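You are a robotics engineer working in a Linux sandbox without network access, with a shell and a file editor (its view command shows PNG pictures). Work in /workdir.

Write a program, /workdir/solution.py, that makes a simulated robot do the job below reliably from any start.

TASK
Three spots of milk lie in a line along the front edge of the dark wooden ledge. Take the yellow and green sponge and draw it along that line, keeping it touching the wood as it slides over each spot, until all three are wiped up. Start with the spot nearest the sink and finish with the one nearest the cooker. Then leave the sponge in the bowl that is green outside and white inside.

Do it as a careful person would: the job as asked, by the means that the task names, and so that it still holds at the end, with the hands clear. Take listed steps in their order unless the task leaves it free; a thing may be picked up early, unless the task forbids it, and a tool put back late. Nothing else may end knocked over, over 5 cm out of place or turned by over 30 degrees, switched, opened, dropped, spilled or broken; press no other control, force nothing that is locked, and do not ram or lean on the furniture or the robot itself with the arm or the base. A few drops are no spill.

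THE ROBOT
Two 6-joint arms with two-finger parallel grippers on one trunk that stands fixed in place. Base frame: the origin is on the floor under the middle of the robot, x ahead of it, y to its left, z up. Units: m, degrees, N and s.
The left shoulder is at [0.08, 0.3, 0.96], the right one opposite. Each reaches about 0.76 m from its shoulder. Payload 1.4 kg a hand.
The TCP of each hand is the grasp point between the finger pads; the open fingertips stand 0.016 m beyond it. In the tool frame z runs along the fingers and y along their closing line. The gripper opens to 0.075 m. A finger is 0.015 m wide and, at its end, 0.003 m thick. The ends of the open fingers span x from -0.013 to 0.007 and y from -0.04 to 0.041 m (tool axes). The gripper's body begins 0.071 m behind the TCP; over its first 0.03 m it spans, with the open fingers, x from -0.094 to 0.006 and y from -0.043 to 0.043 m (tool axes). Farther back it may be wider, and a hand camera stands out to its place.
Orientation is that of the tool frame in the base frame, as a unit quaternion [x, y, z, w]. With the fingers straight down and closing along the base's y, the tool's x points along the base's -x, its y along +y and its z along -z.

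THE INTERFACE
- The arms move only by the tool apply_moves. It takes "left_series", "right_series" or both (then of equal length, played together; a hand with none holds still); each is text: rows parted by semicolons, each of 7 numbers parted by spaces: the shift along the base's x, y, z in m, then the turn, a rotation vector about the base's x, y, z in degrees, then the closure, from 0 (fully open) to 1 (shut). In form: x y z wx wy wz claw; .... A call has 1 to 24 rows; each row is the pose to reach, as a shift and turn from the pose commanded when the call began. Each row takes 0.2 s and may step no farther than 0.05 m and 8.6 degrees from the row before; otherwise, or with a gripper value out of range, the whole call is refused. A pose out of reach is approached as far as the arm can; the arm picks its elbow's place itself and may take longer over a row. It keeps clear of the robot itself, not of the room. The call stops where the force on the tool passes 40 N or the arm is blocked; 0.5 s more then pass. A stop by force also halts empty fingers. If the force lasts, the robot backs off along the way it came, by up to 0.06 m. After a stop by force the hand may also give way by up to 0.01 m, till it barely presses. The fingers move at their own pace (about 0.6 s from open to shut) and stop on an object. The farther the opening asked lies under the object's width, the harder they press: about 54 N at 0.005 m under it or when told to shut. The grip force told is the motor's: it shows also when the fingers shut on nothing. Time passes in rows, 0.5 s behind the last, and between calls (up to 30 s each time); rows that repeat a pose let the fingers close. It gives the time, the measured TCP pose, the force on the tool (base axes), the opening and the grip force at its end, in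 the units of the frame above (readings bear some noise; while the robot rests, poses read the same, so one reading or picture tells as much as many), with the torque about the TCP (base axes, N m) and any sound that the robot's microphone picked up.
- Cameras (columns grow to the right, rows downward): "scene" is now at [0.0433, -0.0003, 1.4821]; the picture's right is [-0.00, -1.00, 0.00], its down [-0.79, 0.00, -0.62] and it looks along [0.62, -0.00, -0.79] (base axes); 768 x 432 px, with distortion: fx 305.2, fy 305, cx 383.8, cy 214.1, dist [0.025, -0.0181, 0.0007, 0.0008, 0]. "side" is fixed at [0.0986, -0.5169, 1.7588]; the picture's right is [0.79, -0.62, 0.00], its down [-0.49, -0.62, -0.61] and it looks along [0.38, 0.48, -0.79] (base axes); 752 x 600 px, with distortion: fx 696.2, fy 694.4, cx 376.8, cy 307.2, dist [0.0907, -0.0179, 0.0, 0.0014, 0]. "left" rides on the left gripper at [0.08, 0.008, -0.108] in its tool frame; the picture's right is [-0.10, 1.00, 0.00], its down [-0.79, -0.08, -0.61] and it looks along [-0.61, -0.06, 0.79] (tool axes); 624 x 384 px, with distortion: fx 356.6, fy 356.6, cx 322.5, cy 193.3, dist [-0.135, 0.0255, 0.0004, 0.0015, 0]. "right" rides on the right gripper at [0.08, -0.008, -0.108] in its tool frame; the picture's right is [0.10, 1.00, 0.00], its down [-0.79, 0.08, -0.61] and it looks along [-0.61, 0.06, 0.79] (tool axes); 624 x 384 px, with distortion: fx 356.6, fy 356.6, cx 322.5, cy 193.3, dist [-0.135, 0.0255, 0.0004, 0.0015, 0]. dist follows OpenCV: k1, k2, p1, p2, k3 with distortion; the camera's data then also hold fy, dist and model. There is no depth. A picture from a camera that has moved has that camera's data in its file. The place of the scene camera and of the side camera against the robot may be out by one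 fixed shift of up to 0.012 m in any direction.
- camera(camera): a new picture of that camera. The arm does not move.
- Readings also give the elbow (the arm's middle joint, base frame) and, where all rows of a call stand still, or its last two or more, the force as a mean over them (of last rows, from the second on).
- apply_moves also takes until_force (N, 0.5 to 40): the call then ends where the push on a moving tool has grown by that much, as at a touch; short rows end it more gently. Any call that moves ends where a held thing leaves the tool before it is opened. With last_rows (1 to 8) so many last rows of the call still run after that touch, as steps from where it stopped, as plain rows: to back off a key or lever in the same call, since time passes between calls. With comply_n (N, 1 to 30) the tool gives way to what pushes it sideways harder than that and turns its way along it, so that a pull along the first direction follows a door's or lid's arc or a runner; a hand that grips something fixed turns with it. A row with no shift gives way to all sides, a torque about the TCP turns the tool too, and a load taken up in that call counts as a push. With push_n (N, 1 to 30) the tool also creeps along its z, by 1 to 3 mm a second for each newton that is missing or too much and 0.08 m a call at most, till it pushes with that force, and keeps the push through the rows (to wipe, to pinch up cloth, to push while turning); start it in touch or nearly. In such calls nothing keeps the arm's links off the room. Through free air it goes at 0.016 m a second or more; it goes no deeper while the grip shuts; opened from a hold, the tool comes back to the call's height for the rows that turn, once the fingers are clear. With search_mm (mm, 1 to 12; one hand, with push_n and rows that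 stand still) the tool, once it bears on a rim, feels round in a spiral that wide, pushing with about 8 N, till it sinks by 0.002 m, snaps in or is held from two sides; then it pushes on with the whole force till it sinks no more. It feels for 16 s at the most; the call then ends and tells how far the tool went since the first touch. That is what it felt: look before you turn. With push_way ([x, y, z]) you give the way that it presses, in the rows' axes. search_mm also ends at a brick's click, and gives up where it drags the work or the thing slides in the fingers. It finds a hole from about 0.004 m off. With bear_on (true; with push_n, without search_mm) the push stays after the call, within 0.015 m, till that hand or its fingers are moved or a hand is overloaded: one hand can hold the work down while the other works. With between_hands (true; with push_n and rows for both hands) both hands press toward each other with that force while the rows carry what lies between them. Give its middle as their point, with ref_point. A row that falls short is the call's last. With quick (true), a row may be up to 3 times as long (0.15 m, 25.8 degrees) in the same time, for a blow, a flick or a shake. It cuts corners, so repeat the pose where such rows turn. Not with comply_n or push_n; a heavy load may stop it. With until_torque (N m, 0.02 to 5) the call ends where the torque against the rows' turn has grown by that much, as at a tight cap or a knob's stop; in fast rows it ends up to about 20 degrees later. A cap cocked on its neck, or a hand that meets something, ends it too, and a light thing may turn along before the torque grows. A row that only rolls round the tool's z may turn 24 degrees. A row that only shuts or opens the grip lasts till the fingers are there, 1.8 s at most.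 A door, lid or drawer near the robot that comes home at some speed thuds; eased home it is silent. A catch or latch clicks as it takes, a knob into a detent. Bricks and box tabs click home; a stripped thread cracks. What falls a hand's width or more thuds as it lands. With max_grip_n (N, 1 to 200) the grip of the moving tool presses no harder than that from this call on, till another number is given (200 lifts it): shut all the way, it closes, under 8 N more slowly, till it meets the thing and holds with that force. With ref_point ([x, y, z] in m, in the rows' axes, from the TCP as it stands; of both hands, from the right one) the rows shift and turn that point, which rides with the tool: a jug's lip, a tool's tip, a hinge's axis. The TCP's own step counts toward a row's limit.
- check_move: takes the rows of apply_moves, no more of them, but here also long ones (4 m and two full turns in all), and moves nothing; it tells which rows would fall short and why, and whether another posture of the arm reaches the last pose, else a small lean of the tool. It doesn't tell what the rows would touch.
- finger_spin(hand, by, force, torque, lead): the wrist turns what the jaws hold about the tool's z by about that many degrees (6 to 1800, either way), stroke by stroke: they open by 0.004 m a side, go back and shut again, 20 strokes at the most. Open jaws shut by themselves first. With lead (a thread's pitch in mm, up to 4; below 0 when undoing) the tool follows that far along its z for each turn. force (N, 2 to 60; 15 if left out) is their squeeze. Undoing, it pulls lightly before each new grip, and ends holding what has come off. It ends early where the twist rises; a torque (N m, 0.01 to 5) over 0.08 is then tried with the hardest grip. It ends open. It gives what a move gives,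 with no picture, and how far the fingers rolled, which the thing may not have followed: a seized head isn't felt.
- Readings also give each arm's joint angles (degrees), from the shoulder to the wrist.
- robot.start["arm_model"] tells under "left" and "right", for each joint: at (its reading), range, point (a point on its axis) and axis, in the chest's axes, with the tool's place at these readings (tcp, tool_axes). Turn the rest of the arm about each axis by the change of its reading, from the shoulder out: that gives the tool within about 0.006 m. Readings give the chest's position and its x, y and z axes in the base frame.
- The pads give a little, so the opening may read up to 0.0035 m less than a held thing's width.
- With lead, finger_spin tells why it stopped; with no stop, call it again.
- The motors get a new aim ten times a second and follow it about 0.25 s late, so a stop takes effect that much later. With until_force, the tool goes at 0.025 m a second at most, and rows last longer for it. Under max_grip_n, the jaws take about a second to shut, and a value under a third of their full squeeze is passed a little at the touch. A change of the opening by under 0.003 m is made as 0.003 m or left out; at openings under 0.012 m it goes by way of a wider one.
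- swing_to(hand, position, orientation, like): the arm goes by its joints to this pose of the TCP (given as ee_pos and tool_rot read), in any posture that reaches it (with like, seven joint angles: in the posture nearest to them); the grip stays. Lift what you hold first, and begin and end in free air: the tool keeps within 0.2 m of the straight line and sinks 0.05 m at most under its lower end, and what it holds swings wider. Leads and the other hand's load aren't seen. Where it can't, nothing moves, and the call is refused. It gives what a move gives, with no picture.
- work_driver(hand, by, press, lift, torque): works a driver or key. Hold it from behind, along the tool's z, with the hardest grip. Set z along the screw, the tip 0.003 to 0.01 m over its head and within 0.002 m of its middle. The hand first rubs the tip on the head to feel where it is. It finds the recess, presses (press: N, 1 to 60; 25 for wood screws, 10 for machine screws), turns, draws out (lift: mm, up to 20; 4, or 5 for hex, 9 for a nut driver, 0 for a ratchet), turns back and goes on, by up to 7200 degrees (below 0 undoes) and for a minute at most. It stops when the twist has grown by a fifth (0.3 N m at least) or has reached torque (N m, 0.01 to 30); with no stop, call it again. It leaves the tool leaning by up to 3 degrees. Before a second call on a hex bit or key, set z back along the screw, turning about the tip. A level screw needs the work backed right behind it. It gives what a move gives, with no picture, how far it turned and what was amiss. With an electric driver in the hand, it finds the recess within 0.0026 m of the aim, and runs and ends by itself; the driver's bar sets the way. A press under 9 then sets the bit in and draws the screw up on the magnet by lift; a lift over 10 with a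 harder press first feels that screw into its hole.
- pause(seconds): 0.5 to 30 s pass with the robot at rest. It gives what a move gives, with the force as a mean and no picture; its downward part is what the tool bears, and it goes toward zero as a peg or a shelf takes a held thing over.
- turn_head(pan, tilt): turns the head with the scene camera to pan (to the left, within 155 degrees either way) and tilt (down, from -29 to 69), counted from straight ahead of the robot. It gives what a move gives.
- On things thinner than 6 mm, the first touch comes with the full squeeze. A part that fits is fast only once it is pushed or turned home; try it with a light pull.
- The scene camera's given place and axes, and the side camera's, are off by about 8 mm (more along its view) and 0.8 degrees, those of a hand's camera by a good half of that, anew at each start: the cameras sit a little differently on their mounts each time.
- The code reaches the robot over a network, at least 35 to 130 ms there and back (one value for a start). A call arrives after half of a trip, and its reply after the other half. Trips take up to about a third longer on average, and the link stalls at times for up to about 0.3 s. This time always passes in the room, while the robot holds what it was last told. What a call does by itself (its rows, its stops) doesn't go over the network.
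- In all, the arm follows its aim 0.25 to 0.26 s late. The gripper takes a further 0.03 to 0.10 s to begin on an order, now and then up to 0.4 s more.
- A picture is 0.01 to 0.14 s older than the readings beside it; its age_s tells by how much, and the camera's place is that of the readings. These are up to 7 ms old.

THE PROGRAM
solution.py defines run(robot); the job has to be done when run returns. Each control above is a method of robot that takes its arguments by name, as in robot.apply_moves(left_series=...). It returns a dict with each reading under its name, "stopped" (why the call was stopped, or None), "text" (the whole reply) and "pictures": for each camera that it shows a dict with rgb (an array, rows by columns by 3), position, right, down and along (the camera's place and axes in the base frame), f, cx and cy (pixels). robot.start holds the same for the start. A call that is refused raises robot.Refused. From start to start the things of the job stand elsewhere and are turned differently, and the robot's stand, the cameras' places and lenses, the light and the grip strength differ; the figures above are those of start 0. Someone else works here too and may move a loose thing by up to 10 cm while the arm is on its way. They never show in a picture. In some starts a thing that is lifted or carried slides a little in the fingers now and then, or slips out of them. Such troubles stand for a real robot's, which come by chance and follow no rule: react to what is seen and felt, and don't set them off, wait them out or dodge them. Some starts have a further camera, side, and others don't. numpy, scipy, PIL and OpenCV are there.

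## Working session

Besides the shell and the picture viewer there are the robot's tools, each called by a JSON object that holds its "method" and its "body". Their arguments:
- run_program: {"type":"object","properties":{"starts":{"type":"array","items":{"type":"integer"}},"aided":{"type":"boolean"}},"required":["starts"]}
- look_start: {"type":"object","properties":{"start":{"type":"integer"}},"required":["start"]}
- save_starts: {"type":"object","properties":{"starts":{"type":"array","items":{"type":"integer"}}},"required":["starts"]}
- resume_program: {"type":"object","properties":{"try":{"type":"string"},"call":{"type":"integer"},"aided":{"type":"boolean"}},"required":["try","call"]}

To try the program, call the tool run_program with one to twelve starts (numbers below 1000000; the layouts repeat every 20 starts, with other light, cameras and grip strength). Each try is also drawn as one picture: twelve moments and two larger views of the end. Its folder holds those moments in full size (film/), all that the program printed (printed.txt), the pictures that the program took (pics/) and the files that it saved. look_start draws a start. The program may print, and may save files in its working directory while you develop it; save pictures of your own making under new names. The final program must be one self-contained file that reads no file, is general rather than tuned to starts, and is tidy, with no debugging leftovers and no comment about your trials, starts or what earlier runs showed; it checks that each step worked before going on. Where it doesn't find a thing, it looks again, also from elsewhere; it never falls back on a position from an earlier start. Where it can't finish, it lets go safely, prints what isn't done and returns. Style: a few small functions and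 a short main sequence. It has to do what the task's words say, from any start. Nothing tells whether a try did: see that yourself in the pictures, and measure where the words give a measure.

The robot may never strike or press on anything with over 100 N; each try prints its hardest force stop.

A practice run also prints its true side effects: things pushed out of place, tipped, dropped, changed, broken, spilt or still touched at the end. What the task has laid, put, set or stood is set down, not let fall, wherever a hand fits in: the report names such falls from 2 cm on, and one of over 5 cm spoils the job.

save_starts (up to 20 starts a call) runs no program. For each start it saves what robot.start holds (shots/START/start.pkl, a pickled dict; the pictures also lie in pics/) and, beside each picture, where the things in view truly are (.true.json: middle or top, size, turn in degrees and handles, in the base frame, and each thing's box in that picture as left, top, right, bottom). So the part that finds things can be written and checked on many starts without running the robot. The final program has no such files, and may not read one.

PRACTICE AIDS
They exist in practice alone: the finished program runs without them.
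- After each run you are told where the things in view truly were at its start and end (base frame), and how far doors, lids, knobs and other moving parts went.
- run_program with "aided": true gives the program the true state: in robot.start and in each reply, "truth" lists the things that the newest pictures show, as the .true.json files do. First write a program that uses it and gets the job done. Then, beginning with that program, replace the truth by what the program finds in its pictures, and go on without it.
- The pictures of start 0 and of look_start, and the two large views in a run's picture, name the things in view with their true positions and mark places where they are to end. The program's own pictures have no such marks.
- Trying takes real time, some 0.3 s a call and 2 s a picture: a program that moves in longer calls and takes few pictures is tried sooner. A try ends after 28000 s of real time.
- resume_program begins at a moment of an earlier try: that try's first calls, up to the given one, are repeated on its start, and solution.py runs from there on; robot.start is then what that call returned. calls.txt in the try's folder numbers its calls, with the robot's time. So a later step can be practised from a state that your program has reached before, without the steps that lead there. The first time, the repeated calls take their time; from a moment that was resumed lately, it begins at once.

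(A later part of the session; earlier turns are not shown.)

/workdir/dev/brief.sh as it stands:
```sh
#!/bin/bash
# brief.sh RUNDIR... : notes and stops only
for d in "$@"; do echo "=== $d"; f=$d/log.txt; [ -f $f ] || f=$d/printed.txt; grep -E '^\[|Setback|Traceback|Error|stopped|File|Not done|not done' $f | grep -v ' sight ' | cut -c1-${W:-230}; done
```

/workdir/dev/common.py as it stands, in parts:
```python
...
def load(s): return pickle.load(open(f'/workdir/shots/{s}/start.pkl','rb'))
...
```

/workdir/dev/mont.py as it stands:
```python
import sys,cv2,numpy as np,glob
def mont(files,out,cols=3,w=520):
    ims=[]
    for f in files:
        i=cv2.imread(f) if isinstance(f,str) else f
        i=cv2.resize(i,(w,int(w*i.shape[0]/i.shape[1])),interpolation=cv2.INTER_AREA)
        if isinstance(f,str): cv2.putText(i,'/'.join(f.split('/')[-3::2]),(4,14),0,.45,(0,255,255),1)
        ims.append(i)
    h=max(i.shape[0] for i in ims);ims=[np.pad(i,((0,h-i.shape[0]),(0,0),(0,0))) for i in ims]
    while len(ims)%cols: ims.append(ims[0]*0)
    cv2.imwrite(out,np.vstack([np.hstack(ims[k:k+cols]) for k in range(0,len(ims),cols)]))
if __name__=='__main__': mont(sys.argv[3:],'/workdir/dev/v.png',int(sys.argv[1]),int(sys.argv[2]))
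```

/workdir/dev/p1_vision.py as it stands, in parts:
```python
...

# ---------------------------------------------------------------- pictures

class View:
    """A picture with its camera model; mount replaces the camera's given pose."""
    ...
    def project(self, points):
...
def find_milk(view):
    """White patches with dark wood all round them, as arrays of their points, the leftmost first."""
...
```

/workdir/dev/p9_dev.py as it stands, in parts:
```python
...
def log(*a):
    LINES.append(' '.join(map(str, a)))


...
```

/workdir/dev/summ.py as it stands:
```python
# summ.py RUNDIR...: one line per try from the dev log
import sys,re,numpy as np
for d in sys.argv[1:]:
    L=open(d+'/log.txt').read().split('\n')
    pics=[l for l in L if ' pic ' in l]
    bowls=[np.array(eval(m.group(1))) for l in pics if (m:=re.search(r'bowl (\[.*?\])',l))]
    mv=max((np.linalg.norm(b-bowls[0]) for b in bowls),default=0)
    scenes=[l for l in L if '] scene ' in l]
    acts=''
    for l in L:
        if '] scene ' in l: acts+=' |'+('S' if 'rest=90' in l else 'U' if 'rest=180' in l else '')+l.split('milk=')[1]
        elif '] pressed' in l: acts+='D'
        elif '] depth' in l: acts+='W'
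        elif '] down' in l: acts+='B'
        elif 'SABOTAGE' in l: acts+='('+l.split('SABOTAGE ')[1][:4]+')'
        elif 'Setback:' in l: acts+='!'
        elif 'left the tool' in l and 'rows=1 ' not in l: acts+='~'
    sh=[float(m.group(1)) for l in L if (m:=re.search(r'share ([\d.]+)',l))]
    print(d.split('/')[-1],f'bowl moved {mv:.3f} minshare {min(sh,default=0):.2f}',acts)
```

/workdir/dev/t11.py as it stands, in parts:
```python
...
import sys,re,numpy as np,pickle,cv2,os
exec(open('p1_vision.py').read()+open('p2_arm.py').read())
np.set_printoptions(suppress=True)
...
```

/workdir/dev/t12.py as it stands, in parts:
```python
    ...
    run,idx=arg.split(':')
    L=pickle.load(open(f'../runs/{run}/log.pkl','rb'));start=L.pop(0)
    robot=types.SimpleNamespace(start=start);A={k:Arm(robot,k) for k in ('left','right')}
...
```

{"method": "run_program", "body": {"starts": [42,45,46,48,49,50,52,54,56,58,59,60], "aided": true}}

```text
start 42: the program ran to its end; ended at 98 s after 74 calls; force stops 0; side effects: none; picture: runs/009_start42/film.png
truly, at the start (base frame, m): sponge middle [0.441, -0.038, 0.926]; cereal bowl middle [0.497, -0.203, 0.944], turned 104.0 degrees; seasoning jar middle [0.693, 0.188, 0.973], turned -20.0 degrees; seasoning jar flip lid middle [0.693, 0.188, 1.04], turned to -0.0 degrees (shut 0.0, open 150.0); spinach leaf middle [0.746, 0.372, 0.918], turned -69.0 degrees
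truly, at the end (base frame, m): sponge middle [0.497, -0.204, 0.95]; cereal bowl middle [0.497, -0.203, 0.944], turned 104.0 degrees; spinach leaf middle [0.722, -0.467, 0.979], turned 10.0 degrees; spinach leaf middle [0.729, -0.48, 0.98], turned -169.0 degrees
truly, parts that move: seasoning jar flip lid turns from 0 (shut) to 150 (open) degrees: -0 at the start, -0 to -0 on the way, -0 at the end; salt canister spout turns from 0 (shut) to 60 (open) degrees: -0 at the start, -0 to -0 on the way, -0 at the end

start 45: the program ran to its end; ended at 127 s after 94 calls; force stops 0; side effects: none; picture: runs/009_start45/film.png
truly, at the start (base frame, m): sponge middle [0.503, -0.057, 0.926]; cereal bowl middle [0.52, -0.212, 0.944], turned 11.0 degrees; seasoning jar middle [0.693, 0.138, 0.973], turned -20.0 degrees; spinach leaf middle [0.746, 0.322, 0.918], turned -69.0 degrees; seasoning jar flip lid middle [0.693, 0.138, 1.04], turned to -0.0 degrees (shut 0.0, open 150.0)
truly, at the end (base frame, m): sponge middle [0.593, -0.251, 0.961]; cereal bowl middle [0.592, -0.249, 0.944], turned 10.0 degrees
truly, parts that move: seasoning jar flip lid turns from 0 (shut) to 150 (open) degrees: -0 at the start, -0 to -0 on the way, -0 at the end; salt canister spout turns from 0 (shut) to 60 (open) degrees: -0 at the start, -0 to -0 on the way, -0 at the end; egg carton lid turns from 0 (shut) to 165 (open) degrees: 6.9 at the start, 6.9 to 6.9 on the way, 6.9 at the end
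Setback: the fingers did not get the sponge

start 46: the program ran to its end; ended at 130 s after 99 calls; force stops 0; side effects: none; picture: runs/009_start46/film.png
truly, at the start (base frame, m): sponge middle [0.5, -0.06, 0.926]; cereal bowl middle [0.462, -0.235, 0.944], turned 171.0 degrees; spinach leaf middle [0.722, -0.517, 0.979], turned 10.0 degrees; spinach leaf middle [0.729, -0.53, 0.98], turned -169.0 degrees; spinach leaf middle [0.739, -0.49, 0.971], turned -47.0 degrees; spinach leaf middle [0.75, -0.473, 0.964], turned 161.0 degrees; spinach leaf middle [0.736, -0.51, 0.968], turned -41.0 degrees; spinach leaf middle [0.743, -0.479, 0.977], turned -42.0 degrees; spinach leaf middle [0.73, -0.562, 0.974], turned -140.0 degrees; spinach leaf middle [0.758, -0.474, 0.969], turned -26.0 degrees; spinach leaf middle [0.767, -0.458, 0.973], turned 107.0 degrees; spinach leaf middle [0.768, -0.465, 0.975], turned 104.0 degrees; spinach leaf middle [0.754, -0.59, 0.972], turned -126.0 degrees; spinach leaf middle [0.779, -0.514, 0.971], turned -22.0 degrees; frying pan middle [0.724, -0.547, 0.979], turned -78.0 degrees; seasoning jar middle [0.693, 0.138, 0.973], turned -20.0 degrees
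truly, at the end (base frame, m): sponge middle [0.462, -0.236, 0.951]; cereal bowl middle [0.462, -0.235, 0.944], turned 171.0 degrees
truly, parts that move: salt canister spout turns from 0 (shut) to 60 (open) degrees: -0 at the start, -0 to -0 on the way, -0 at the end; seasoning jar flip lid turns from 0 (shut) to 150 (open) degrees: -0 at the start, -0 to -0 on the way, -0 at the end

start 48: the program ran to its end; ended at 210 s after 151 calls; force stops 0; side effects: none; picture: runs/009_start48/film.png
truly, at the start (base frame, m): sponge middle [0.517, -0.097, 0.926]; cereal bowl middle [0.65, -0.242, 0.944], turned 71.0 degrees
truly, at the end (base frame, m): sponge middle [0.656, -0.244, 0.951]; cereal bowl middle [0.65, -0.243, 0.944], turned 69.0 degrees
truly, parts that move: salt canister spout turns from 0 (shut) to 60 (open) degrees: -0 at the start, -0 to -0 on the way, -0 at the end; seasoning jar flip lid turns from 0 (shut) to 150 (open) degrees: -0 at the start, -0 to -0 on the way, -0 at the end

start 49: the program ran to its end; ended at 106 s after 81 calls; force stops 0; side effects: none; picture: runs/009_start49/film.png
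truly, at the start (base frame, m): sponge middle [0.473, -0.028, 0.926]; cereal bowl middle [0.516, -0.178, 0.944], turned -88.0 degrees; seasoning jar middle [0.693, 0.188, 0.973], turned -20.0 degrees; seasoning jar flip lid middle [0.693, 0.188, 1.04], turned to -0.0 degrees (shut 0.0, open 150.0); spinach leaf middle [0.746, 0.372, 0.918], turned -69.0 degrees
truly, at the end (base frame, m): sponge middle [0.583, -0.211, 0.951]; cereal bowl middle [0.58, -0.208, 0.944], turned -88.0 degrees
truly, parts that move: seasoning jar flip lid turns from 0 (shut) to 150 (open) degrees: -0 at the start, -0 to -0 on the way, -0 at the end; salt canister spout turns from 0 (shut) to 60 (open) degrees: -0 at the start, -0 to -0 on the way, -0 at the end

start 50: the program ran to its end; ended at 117 s after 88 calls; force stops 0; side effects: none; picture: runs/009_start50/film.png
truly, at the start (base frame, m): sponge middle [0.495, -0.034, 0.926]; cereal bowl middle [0.668, -0.113, 0.944], turned -10.0 degrees
truly, at the end (base frame, m): sponge middle [0.667, -0.134, 0.953]; cereal bowl middle [0.664, -0.123, 0.944], turned -9.0 degrees
truly, parts that move: salt canister spout turns from 0 (shut) to 60 (open) degrees: -0 at the start, -0 to -0 on the way, -0 at the end; seasoning jar flip lid turns from 0 (shut) to 150 (open) degrees: -0 at the start, -0 to -0 on the way, -0 at the end
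Setback: the sponge is out of reach for this grip

start 52: the program ran to its end; ended at 137 s after 103 calls; force stops 0; side effects: none; picture: runs/009_start52/film.png
truly, at the start (base frame, m): sponge middle [0.576, -0.088, 0.926]; cereal bowl middle [0.582, -0.279, 0.944], turned -4.0 degrees; seasoning jar middle [0.693, 0.138, 0.973], turned -20.0 degrees; spinach leaf middle [0.746, 0.322, 0.918], turned -69.0 degrees; seasoning jar flip lid middle [0.693, 0.138, 1.04], turned to -0.0 degrees (shut 0.0, open 150.0)
truly, at the end (base frame, m): sponge middle [0.58, -0.28, 0.95]; cereal bowl middle [0.582, -0.279, 0.944], turned -4.0 degrees
truly, parts that move: seasoning jar flip lid turns from 0 (shut) to 150 (open) degrees: -0 at the start, -0 to -0 on the way, -0 at the end; salt canister spout turns from 0 (shut) to 60 (open) degrees: -0 at the start, -0 to -0 on the way, -0 at the end
Setback: the sponge slipped out of the fingers

start 54: the program ran to its end; ended at 104 s after 81 calls; force stops 0; side effects: none; picture: runs/009_start54/film.png
truly, at the start (base frame, m): sponge middle [0.476, -0.049, 0.926]; cereal bowl middle [0.52, -0.22, 0.944], turned -124.0 degrees; seasoning jar middle [0.693, 0.138, 0.973], turned -20.0 degrees; spinach leaf middle [0.746, 0.322, 0.918], turned -69.0 degrees; seasoning jar flip lid middle [0.693, 0.138, 1.04], turned to -0.0 degrees (shut 0.0, open 150.0)
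truly, at the end (base frame, m): sponge middle [0.52, -0.22, 0.95]; cereal bowl middle [0.52, -0.22, 0.944], turned -124.0 degrees
truly, parts that move: seasoning jar flip lid turns from 0 (shut) to 150 (open) degrees: -0 at the start, -0 to -0 on the way, -0 at the end; salt canister spout turns from 0 (shut) to 60 (open) degrees: -0 at the start, -0 to -0 on the way, -0 at the end

start 56: the program ran to its end; ended at 144 s after 108 calls; force stops 0; side effects: none; picture: runs/009_start56/film.png
truly, at the start (base frame, m): sponge middle [0.486, -0.133, 0.926]; cereal bowl middle [0.665, -0.276, 0.944], turned -81.0 degrees; spinach leaf middle [0.796, 0.272, 0.918], turned -69.0 degrees; seasoning jar middle [0.743, 0.088, 0.973], turned -20.0 degrees; seasoning jar flip lid middle [0.743, 0.088, 1.04], turned to -0.0 degrees (shut 0.0, open 150.0)
truly, at the end (base frame, m): sponge middle [0.694, -0.306, 0.954]; cereal bowl middle [0.682, -0.3, 0.944], turned -88.0 degrees
truly, parts that move: seasoning jar flip lid turns from 0 (shut) to 150 (open) degrees: -0 at the start, -0 to -0 on the way, -0 at the end; salt canister spout turns from 0 (shut) to 60 (open) degrees: -0 at the start, -0 to -0 on the way, -0 at the end; egg carton lid turns from 0 (shut) to 165 (open) degrees: 6.9 at the start, 6.9 to 6.9 on the way, 6.9 at the end

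start 58: the program ran to its end; ended at 128 s after 92 calls; force stops 0; side effects: none; picture: runs/009_start58/film.png
truly, at the start (base frame, m): sponge middle [0.51, -0.151, 0.926]; cereal bowl middle [0.678, -0.261, 0.944], turned 82.0 degrees
truly, at the end (base frame, m): sponge middle [0.673, -0.255, 0.951]; cereal bowl middle [0.677, -0.26, 0.944], turned 84.0 degrees
truly, parts that move: salt canister spout turns from 0 (shut) to 60 (open) degrees: -0 at the start, -0 to -0 on the way, -0 at the end; seasoning jar flip lid turns from 0 (shut) to 150 (open) degrees: -0 at the start, -0 to -0 on the way, -0 at the end
Setback: the sponge slipped out of the fingers

start 59: the program ran to its end; ended at 132 s after 99 calls; force stops 0; side effects: none; picture: runs/009_start59/film.png
truly, at the start (base frame, m): sponge middle [0.525, -0.074, 0.926]; cereal bowl middle [0.543, -0.27, 0.944], turned 170.0 degrees; seasoning jar middle [0.693, 0.138, 0.973], turned -20.0 degrees; spinach leaf middle [0.746, 0.322, 0.918], turned -69.0 degrees; seasoning jar flip lid middle [0.693, 0.138, 1.04], turned to -0.0 degrees (shut 0.0, open 150.0)
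truly, at the end (base frame, m): sponge middle [0.54, -0.269, 0.96]; cereal bowl middle [0.543, -0.27, 0.944], turned 170.0 degrees
truly, parts that move: seasoning jar flip lid turns from 0 (shut) to 150 (open) degrees: -0 at the start, -0 to -0 on the way, -0 at the end; salt canister spout turns from 0 (shut) to 60 (open) degrees: -0 at the start, -0 to -0 on the way, -0 at the end
Setback: the fingers did not get the sponge

start 60: the program ran to its end; ended at 132 s after 97 calls; force stops 0; side effects: none; picture: runs/009_start60/film.png
truly, at the start (base frame, m): sponge middle [0.447, -0.117, 0.926]; cereal bowl middle [0.54, -0.319, 0.944], turned 118.0 degrees; spinach leaf middle [0.746, 0.272, 0.918], turned -69.0 degrees; seasoning jar middle [0.693, 0.088, 0.973], turned -20.0 degrees
truly, at the end (base frame, m): sponge middle [0.54, -0.319, 0.95]; cereal bowl middle [0.54, -0.319, 0.944], turned 118.0 degrees
truly, parts that move: salt canister spout turns from 0 (shut) to 60 (open) degrees: -0 at the start, -0 to -0 on the way, -0 at the end; seasoning jar flip lid turns from 0 (shut) to 150 (open) degrees: -0 at the start, -0 to -0 on the way, -0 at the end
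```

```bash
cd /workdir/dev; python summ.py ../runs/009*; W=170 ./brief.sh ../runs/009_start48 | grep -vE 'align|stroke|lane' | head -40
```

```text
009_start42 bowl moved 0.000 minshare 0.93 (plan) |3W(slip) |0B |0
009_start45 bowl moved 0.081 minshare 0.61 (plan) |3W |0(roll)! |S0B |0
009_start46 bowl moved 0.000 minshare 0.98 (plan) |3 |3W(slip) |0B |0
009_start48 bowl moved 0.001 minshare 0.96 (plan) |3 |3(slip)~W |2W |0B |0
009_start49 bowl moved 0.071 minshare 0.87 (plan) |3(slip)W |0B |0
009_start50 bowl moved 0.011 minshare 0.89 (plan) |3! |3(slip)W |0B |0
009_start52 bowl moved 0.000 minshare 0.87 (plan) |3 |3W(slip)! |0B |0
009_start54 bowl moved 0.000 minshare 0.96 (plan) |3W(slip) |0B |0
009_start56 bowl moved 0.029 minshare 0.96 (plan) |3 |2W |0(slip)B |0
009_start58 bowl moved 0.001 minshare 0.76 (plan) |3D |3W |0(slip)! |0
009_start59 bowl moved 0.000 minshare 0.72 (plan) |3W |0(roll)! |S0B |0
009_start60 bowl moved 0.000 minshare 0.95 (plan) |3 |3(slip)W |0B |0
=== ../runs/009_start48
[   0.0] SABOTAGE plan (slip, 11)
[   6.9] scene sponge=Sponge(p=array([ 0.5328, -0.0957,  0.91  ]), yaw=-2.4886822701728666, rest=0) bowl=[ 0.67  -0.245  0.978] spots=[[0.546, 0.301], [0.548, 0.179], [0.
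[   6.9] fetch left 2.527 Held(ang=[-0. 45. -5.] p=[-0.024   0.      0.0252] yaw=-2 rest=0) 
[        carry (0.568, right, Held(ang=[-0. 34.  0.] p=[-0.004   0.      0.0242] yaw=-2 rest=0), [ 0.5163 -0.06    0.91  ], -20.000) 
[        slide (1.074, right, Held(ang=[65. 38.  0.] p=[-0.0018  0.008   0.0309] yaw=-2 rest=0), [ 0.5163 -0.06    0.91  ], -50.000)
         #15 r rows=1 t=21.6 p=[0.5182, -0.0984, 0.941] ang=[-1.1 31.2 -2.2] F=[0.1, 0.4, 0.5] w=0.0409 gf=7.9 stopped in row 1 (right hand): the held thing left the tool
[  36.8] scene sponge=Sponge(p=array([ 0.5105, -0.0543,  0.91  ]), yaw=163.66492329127666, rest=0) bowl=[ 0.67  -0.244  0.978] spots=[[0.546, 0.301], [0.548, 0.179], [0.5
[  36.8] fetch left 0.357 Held(ang=[-0. 38.  0.] p=[-0.004   0.      0.0239] yaw=-16 rest=0) 
[        carry (0.506, right, Held(ang=[-0. 34.  0.] p=[-0.004   0.      0.0242] yaw=-16 rest=0), [ 0.5163 -0.06    0.91  ], -20.000) 
[        slide (0.512, right, Held(ang=[90. 38.  0.] p=[-0.      0.0075  0.0309] yaw=-16 rest=0), [ 0.5163 -0.06    0.91  ], -50.000)
         #44 l rows=1 t=58.5 p=[0.5, -0.0553, 0.94] ang=[-16.3  35.3  -1. ] F=[-1.2, 1.6, -0.4] w=0.0409 gf=8.5 stopped in row 1 (left hand): the held thing left the tool
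[  59.4] SABOTAGE slip left pose=[ 0.5064 -0.0528  0.9519] ang=[-16.3  38.5   0. ] lag=[-0.3  0.5  3. ] F=[-11.3, 9.3, -4.3] w=0.0409 gf=7.6
         #47 l rows=2 t=61.8 p=[0.4784, -0.0363, 0.9495] ang=[-16.4  34.1  -0.4] F=[0.2, -0.8, 1.0] w=0.0403 gf=5.9 stopped in row 2 (left hand): the held thing left the 
[  80.0] depth 0.023 -20
[  94.2] hand over 2.138 [ 0.5363 -0.      0.91  ] 0.000
[ 109.0] scene sponge=Sponge(p=array([ 0.5361, -0.003 ,  0.91  ]), yaw=-1.5732821867568842, rest=0) bowl=[ 0.67  -0.244  0.978] spots=[[0.546, 0.301], [0.548, 0.179], [0.
[ 109.0] fetch left 0.375 Held(ang=[-0. 38.  0.] p=[-0.004   0.      0.0239] yaw=-2 rest=0) 
[        carry (0.548, left, Held(ang=[-0. 38.  0.] p=[-0.004   0.      0.0239] yaw=-2 rest=0), [ 0.5363 -0.      0.91  ], -60.000) 
[        slide (1.135, right, Held(ang=[65. 45.  0.] p=[-0.0027  0.0061  0.0303] yaw=-2 rest=0), [ 0.5363 -0.      0.91  ], -60.000)
[ 144.5] depth 0.017 -20
[ 158.5] hand over 2.123 [ 0.5163 -0.      0.91  ] 0.000
[ 173.5] scene sponge=Sponge(p=array([ 0.517 , -0.0034,  0.91  ]), yaw=-0.9776284087885566, rest=0) bowl=[ 0.67  -0.244  0.978] spots=[[0.546, 0.301], [0.548, 0.179], [0.
[ 173.5] fetch right 1.947 Held(ang=[-0. 38.  0.] p=[-0.004   0.      0.0239] yaw=-1 rest=0) 
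[        carry (2.056, right, Held(ang=[-0. 34.  0.] p=[-0.004   0.      0.0242] yaw=-1 rest=0), [ 0.5163 -0.      0.91  ], 10.000) 
[        slide (2.708, right, Held(ang=[65. 45.  0.] p=[-0.0027  0.0061  0.0303] yaw=-1 rest=0), [ 0.5163 -0.      0.91  ], 0.000)
[ 196.6] bowl over [ 0.667 -0.244  0.978] [ 0.67  -0.244  0.978] [ 5.2444 15.    ] 1.780
[ 203.0] down right pose=[ 0.6657 -0.245   0.9604] ang=[ 4.9 53.5 -0.3] lag=[ 4.2 -0.5  1.8] F=[2.1, 0.2, 1.2] w=0.0423 gf=6.6
[ 210.2] scene sponge=None bowl=[ 0.665 -0.244  0.978] spots=[[0.546, 0.301], [0.548, 0.179], [0.545, 0.054]] milk=0
```

```bash
cd /workdir/dev; grep -E ' pic |^\[ *[0-9]' ../runs/009_start48/log.txt | sed -n '/SABOTAGE slip/,/109.0\] scene/p' | cut -c1-170; echo; grep -E ' pic |^\[' ../runs/009_start56/log.txt | grep -v sight | head -14 | cut -c1-230; sed -n '/SABOTAGE slip/,$p' ../runs/009_start56/log.txt | cut -c1-170
```

```text
[  59.4] SABOTAGE slip left pose=[ 0.5064 -0.0528  0.9519] ang=[-16.3  38.5   0. ] lag=[-0.3  0.5  3. ] F=[-11.3, 9.3, -4.3] w=0.0409 gf=7.6
[  63.7] lane 0.060 10
         #54 pic 9 scene sponge [0.539, 0.393, 0.93] yaw -20 top 0.949 bowl [0.65, -0.242, 0.944]
[  71.7] align [-0.004 -0.006  0.   ] believed [0.5462 0.394  0.9434]
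[  80.0] depth 0.023 -20
[  82.6] stroke left pose=[0.5647 0.327  0.9366] ang=[-17.9  43.    5.2] lag=[22.4 24.7 25.4] F=[6.9, 5.4, 6.6] w=0.0406 gf=6.7
         #64 pic 10 scene sponge [0.567, 0.337, 0.926] yaw -18 top 0.945 bowl [0.65, -0.242, 0.944]
[  82.6] align [0.0147 0.016  0.    ] believed [0.5692 0.3262 0.9305]
[  86.1] stroke left pose=[0.5623 0.1945 0.9384] ang=[-18.5  43.    3.1] lag=[18.  14.2 25.2] F=[-5.2, 3.7, 3.3] w=0.0406 gf=6.0
         #66 pic 11 scene sponge [0.565, 0.203, 0.926] yaw -19 top 0.945 bowl [0.65, -0.242, 0.944]
[  86.1] align [0.014 0.013 0.   ] believed [0.5667 0.1934 0.9323]
[  89.7] stroke left pose=[0.5577 0.0661 0.9402] ang=[-18.5  42.7   1.8] lag=[16.4 10.8 25. ] F=[-4.3, 5.1, 2.5] w=0.0406 gf=6.5
         #68 pic 12 scene sponge [0.547, 0.06, 0.927] yaw -20 top 0.945 bowl [0.65, -0.242, 0.944]
[  89.7] align [-0.002 -0.004  0.   ] believed [0.562  0.0649 0.9341]
[  92.2] stroke left pose=[ 0.5557 -0.0094  0.9409] ang=[-18.7  41.8   1.4] lag=[14.7  9.7 23.7] F=[-5.9, 6.8, 1.1] w=0.0406 gf=6.7
         #70 pic 13 scene sponge [0.547, -0.012, 0.926] yaw -19 top 0.944 bowl [0.65, -0.242, 0.944]
[  92.2] align [-0.0013 -0.0027  0.    ] believed [ 0.5599 -0.0106  0.9347]
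[  94.2] hand over 2.138 [ 0.5363 -0.      0.91  ] 0.000
         #81 pic 14 scene sponge [0.521, -0.006, 0.926] yaw -3 top 0.942 bowl [0.65, -0.242, 0.944]
[ 109.0] scene sponge=Sponge(p=array([ 0.5361, -0.003 ,  0.91  ]), yaw=-1.5732821867568842, rest=0) bowl=[ 0.67  -0.244  0.978] spots=[[0.546, 0.301], [0.548, 0.179], [0.

[   0.0] SABOTAGE plan (slip, 37)
         #4 pic 0 scene sponge [0.486, -0.133, 0.926] yaw 19 top 0.942 bowl [0.665, -0.276, 0.944]
[   6.8] scene sponge=Sponge(p=array([ 0.4974, -0.1255,  0.91  ]), yaw=18.45418623740046, rest=0) bowl=[ 0.679 -0.27   0.978] spots=[[0.547, 0.259], [0.546, 0.133], [0.543, 0.01]] milk=3
[   6.8] fetch left inf Held(ang=[-0. -0.  0.] p=[-0.004  0.     0.023] yaw=18 rest=0) 
[        carry (1.131, right, Held(ang=[-0. 30.  0.] p=[-0.004   0.      0.0244] yaw=18 rest=0), [ 0.5153 -0.1     0.91  ], -30.000) 
[        slide (1.540, right, Held(ang=[65. 30.  0.] p=[-0.0008  0.0101  0.0314] yaw=18 rest=0), [ 0.5153 -0.1     0.91  ], -40.000)
         #6 pic 1 right sponge [0.486, -0.133, 0.926] yaw 19 top 0.942 bowl [0.665, -0.276, 0.944]
         #9 pic 2 right sponge [0.486, -0.133, 0.926] yaw 19 top 0.942 bowl [0.665, -0.276, 0.944]
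         #10 pic 3 scene sponge [0.486, -0.133, 0.926] yaw 19 top 0.942 bowl [0.665, -0.276, 0.944]
         #27 pic 4 scene sponge [0.506, -0.103, 0.926] yaw -29 top 0.942 bowl [0.665, -0.276, 0.944]
[  36.3] scene sponge=Sponge(p=array([ 0.5183, -0.0945,  0.91  ]), yaw=150.4975184023541, rest=0) bowl=[ 0.679 -0.27   0.978] spots=[[0.547, 0.259], [0.546, 0.133], [0.543, 0.01]] milk=2
[  36.3] fetch left 0.987 Held(ang=[-0. 42.  0.] p=[-0.004   0.      0.0236] yaw=-30 rest=0) 
[        carry (1.081, right, Held(ang=[-0. 30.  0.] p=[-0.004   0.      0.0244] yaw=-30 rest=0), [ 0.5153 -0.1     0.91  ], -30.000) 
[        slide (0.969, right, Held(ang=[90. 30.  0.] p=[-0.      0.0099  0.0314] yaw=-30 rest=0), [ 0.5153 -0.1     0.91  ], -40.000)
[ 116.7] SABOTAGE slip right pose=[ 0.5157 -0.0436  0.936 ] ang=[-21.2  39.2   0.3] lag=[ 1.7 -1.2  7.3] F=[-3.4, -2.4, 0.2] w=0.0417 gf=7.7
         #88 r rows=1 t=118.0 p=[0.5076, -0.0532, 0.9534] ang=[-20.7  38.1   1.5] F=[-4.8, -3.4, -1.9] w=0.0746 gf=0.0  
         #89 r rows=1 t=119.0 p=[0.5089, -0.0525, 0.9541] ang=[-20.7  38.3   1.8] F=[0.8, -0.1, 1.9] w=0.0415 gf=4.1  
         #90 r rows=3 t=120.2 p=[0.4846, -0.0673, 0.959] ang=[-20.7  37.3   0.7] F=[5.2, 4.6, 1.2] w=0.0413 gf=3.7  
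         #91 r rows=2 t=121.2 p=[0.4804, -0.0692, 0.9596] ang=[-20.6  36.9   0.1] F=[-2.0, -2.9, -3.1] w=0.0413 gf=3.2  
         #92 r rows=2 t=122.1 p=[0.481, -0.0656, 0.9694] ang=[-20.5  37.2   0.7] F=[-1.1, -1.4, -1.6] w=0.0413 gf=3.0  
         #93 r rows=2 t=123.1 p=[0.4815, -0.0655, 0.9693] ang=[-20.6  37.3   0.8] F=[3.1, 2.4, 0.6] w=0.0413 gf=3.3  
         #94 r rows=12 t=126.2 p=[0.667, -0.2808, 1.0328] ang=[ 2.4 53.5  1.4] F=[-3.1, 0.1, -1.8] w=0.0413 gf=3.2  
         #95 r rows=1 t=127.0 p=[0.6671, -0.2805, 1.0331] ang=[ 2.4 53.4  1.4] F=[-8.1, 0.1, -2.8] w=0.0413 gf=3.3  
         #96 r rows=2 t=128.0 p=[0.6671, -0.2791, 1.0333] ang=[ 2.4 53.5  1.5] F=[0.5, 0.3, 1.8] w=0.0413 gf=3.3  
         #97 r rows=2 t=128.9 p=[0.6667, -0.2791, 1.0285] ang=[ 2.4 53.2  1.5] F=[8.5, 1.0, 3.8] w=0.0413 gf=3.2  
         #98 pic 18 scene sponge [0.668, -0.28, 0.994] yaw 4 top 1.018 bowl [0.676, -0.287, 0.944]
[ 128.9] bowl over [ 0.688 -0.281  0.978] [ 0.679 -0.27   0.978] [ 2.7835 15.    ] 1.780
[ 128.9] align [-0.0265  0.0125  0.    ] believed [ 0.6786 -0.2713  1.0223]
         #99 r rows=3 t=130.6 p=[0.6986, -0.299, 1.0417] ang=[ 2.5 55.   1.4] F=[-6.3, 1.1, -1.9] w=0.0413 gf=3.2  
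         #100 r rows=2 t=131.6 p=[0.6974, -0.299, 1.0135] ang=[ 2.6 51.5  1.7] F=[-5.6, 0.7, -1.9] w=0.0413 gf=3.7  
         #101 r rows=2 t=132.4 p=[0.7008, -0.2993, 1.0265] ang=[ 2.6 53.4  1.5] F=[0.9, 1.5, -0.3] w=0.0413 gf=3.3  
         #102 r rows=2 t=133.7 p=[0.7004, -0.302, 1.0185] ang=[ 2.3 52.5  1.7] F=[0.6, 1.2, 0.0] w=0.0413 gf=3.4  
         #103 r rows=10 t=136.3 p=[0.7098, -0.2994, 0.9805] ang=[ 2.7 59.5  1.2] F=[8.8, -0.6, 4.9] w=0.0415 gf=3.7  
[ 136.3] down right pose=[ 0.6896 -0.2793  0.9794] ang=[ 2.2 59.6 -0.5] lag=[ 7.1  2.  20.8] F=[8.8, -0.6, 4.9] w=0.0415 gf=3.7
         #104 r rows=1 t=137.3 p=[0.6978, -0.2981, 0.9649] ang=[ 3.  55.5  1.4] F=[1.4, 0.7, 3.2] w=0.075 gf=0.1  
         #105 r rows=8 t=139.5 p=[0.6117, -0.2978, 1.0166] ang=[ 2.6 55.8  1. ] F=[5.9, -0.6, 1.0] w=0.075 gf=0.0  
         #106 r rows=12 t=142.5 p=[0.2831, -0.4193, 1.0091] ang=[-9.8 20.1  1. ] F=[1.5, 0.7, 0.8] w=0.075 gf=0.1  
         #108 pic 19 scene sponge [0.694, -0.306, 0.954] yaw -23 top 0.99 bowl [0.682, -0.3, 0.944]
[ 143.6] scene sponge=None bowl=[ 0.691 -0.294  0.978] spots=[[0.547, 0.259], [0.546, 0.133], [0.543, 0.01]] milk=0
```

```bash
cd /workdir/dev; cat > t16.py <<'EOF'
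# crops of head pictures round the ledge: t16.py RUN:idx,.. ...
import sys,pickle,numpy as np,cv2
exec(open('p1_vision.py').read())
from mont import mont
ims=[]
for arg in sys.argv[1:]:
    run,idx=arg.split(':');L=pickle.load(open(f'../runs/{run}/log.pkl','rb'))[1:]
    for i in map(int,idx.split(',')):
        p=L[i][2]['pictures']['scene'];v=View(p);u=v.project(np.array([.53,.1,.91])).astype(int)
        im=cv2.resize(p['rgb'][max(0,u[1]-65):u[1]+55,u[0]-170:u[0]+170,::-1],None,fx=2,fy=2,interpolation=cv2.INTER_CUBIC)
        cv2.putText(im,f'{run}:{i} milk {[len(m) for m in find_milk(v)]}',(4,16),0,.5,(0,255,255),1);ims.append(im)
mont(ims,'v.png',2,680)
EOF
python t16.py 009_start56:0,4 009_start48:9,10,11,14
```

```text
(no output)
```

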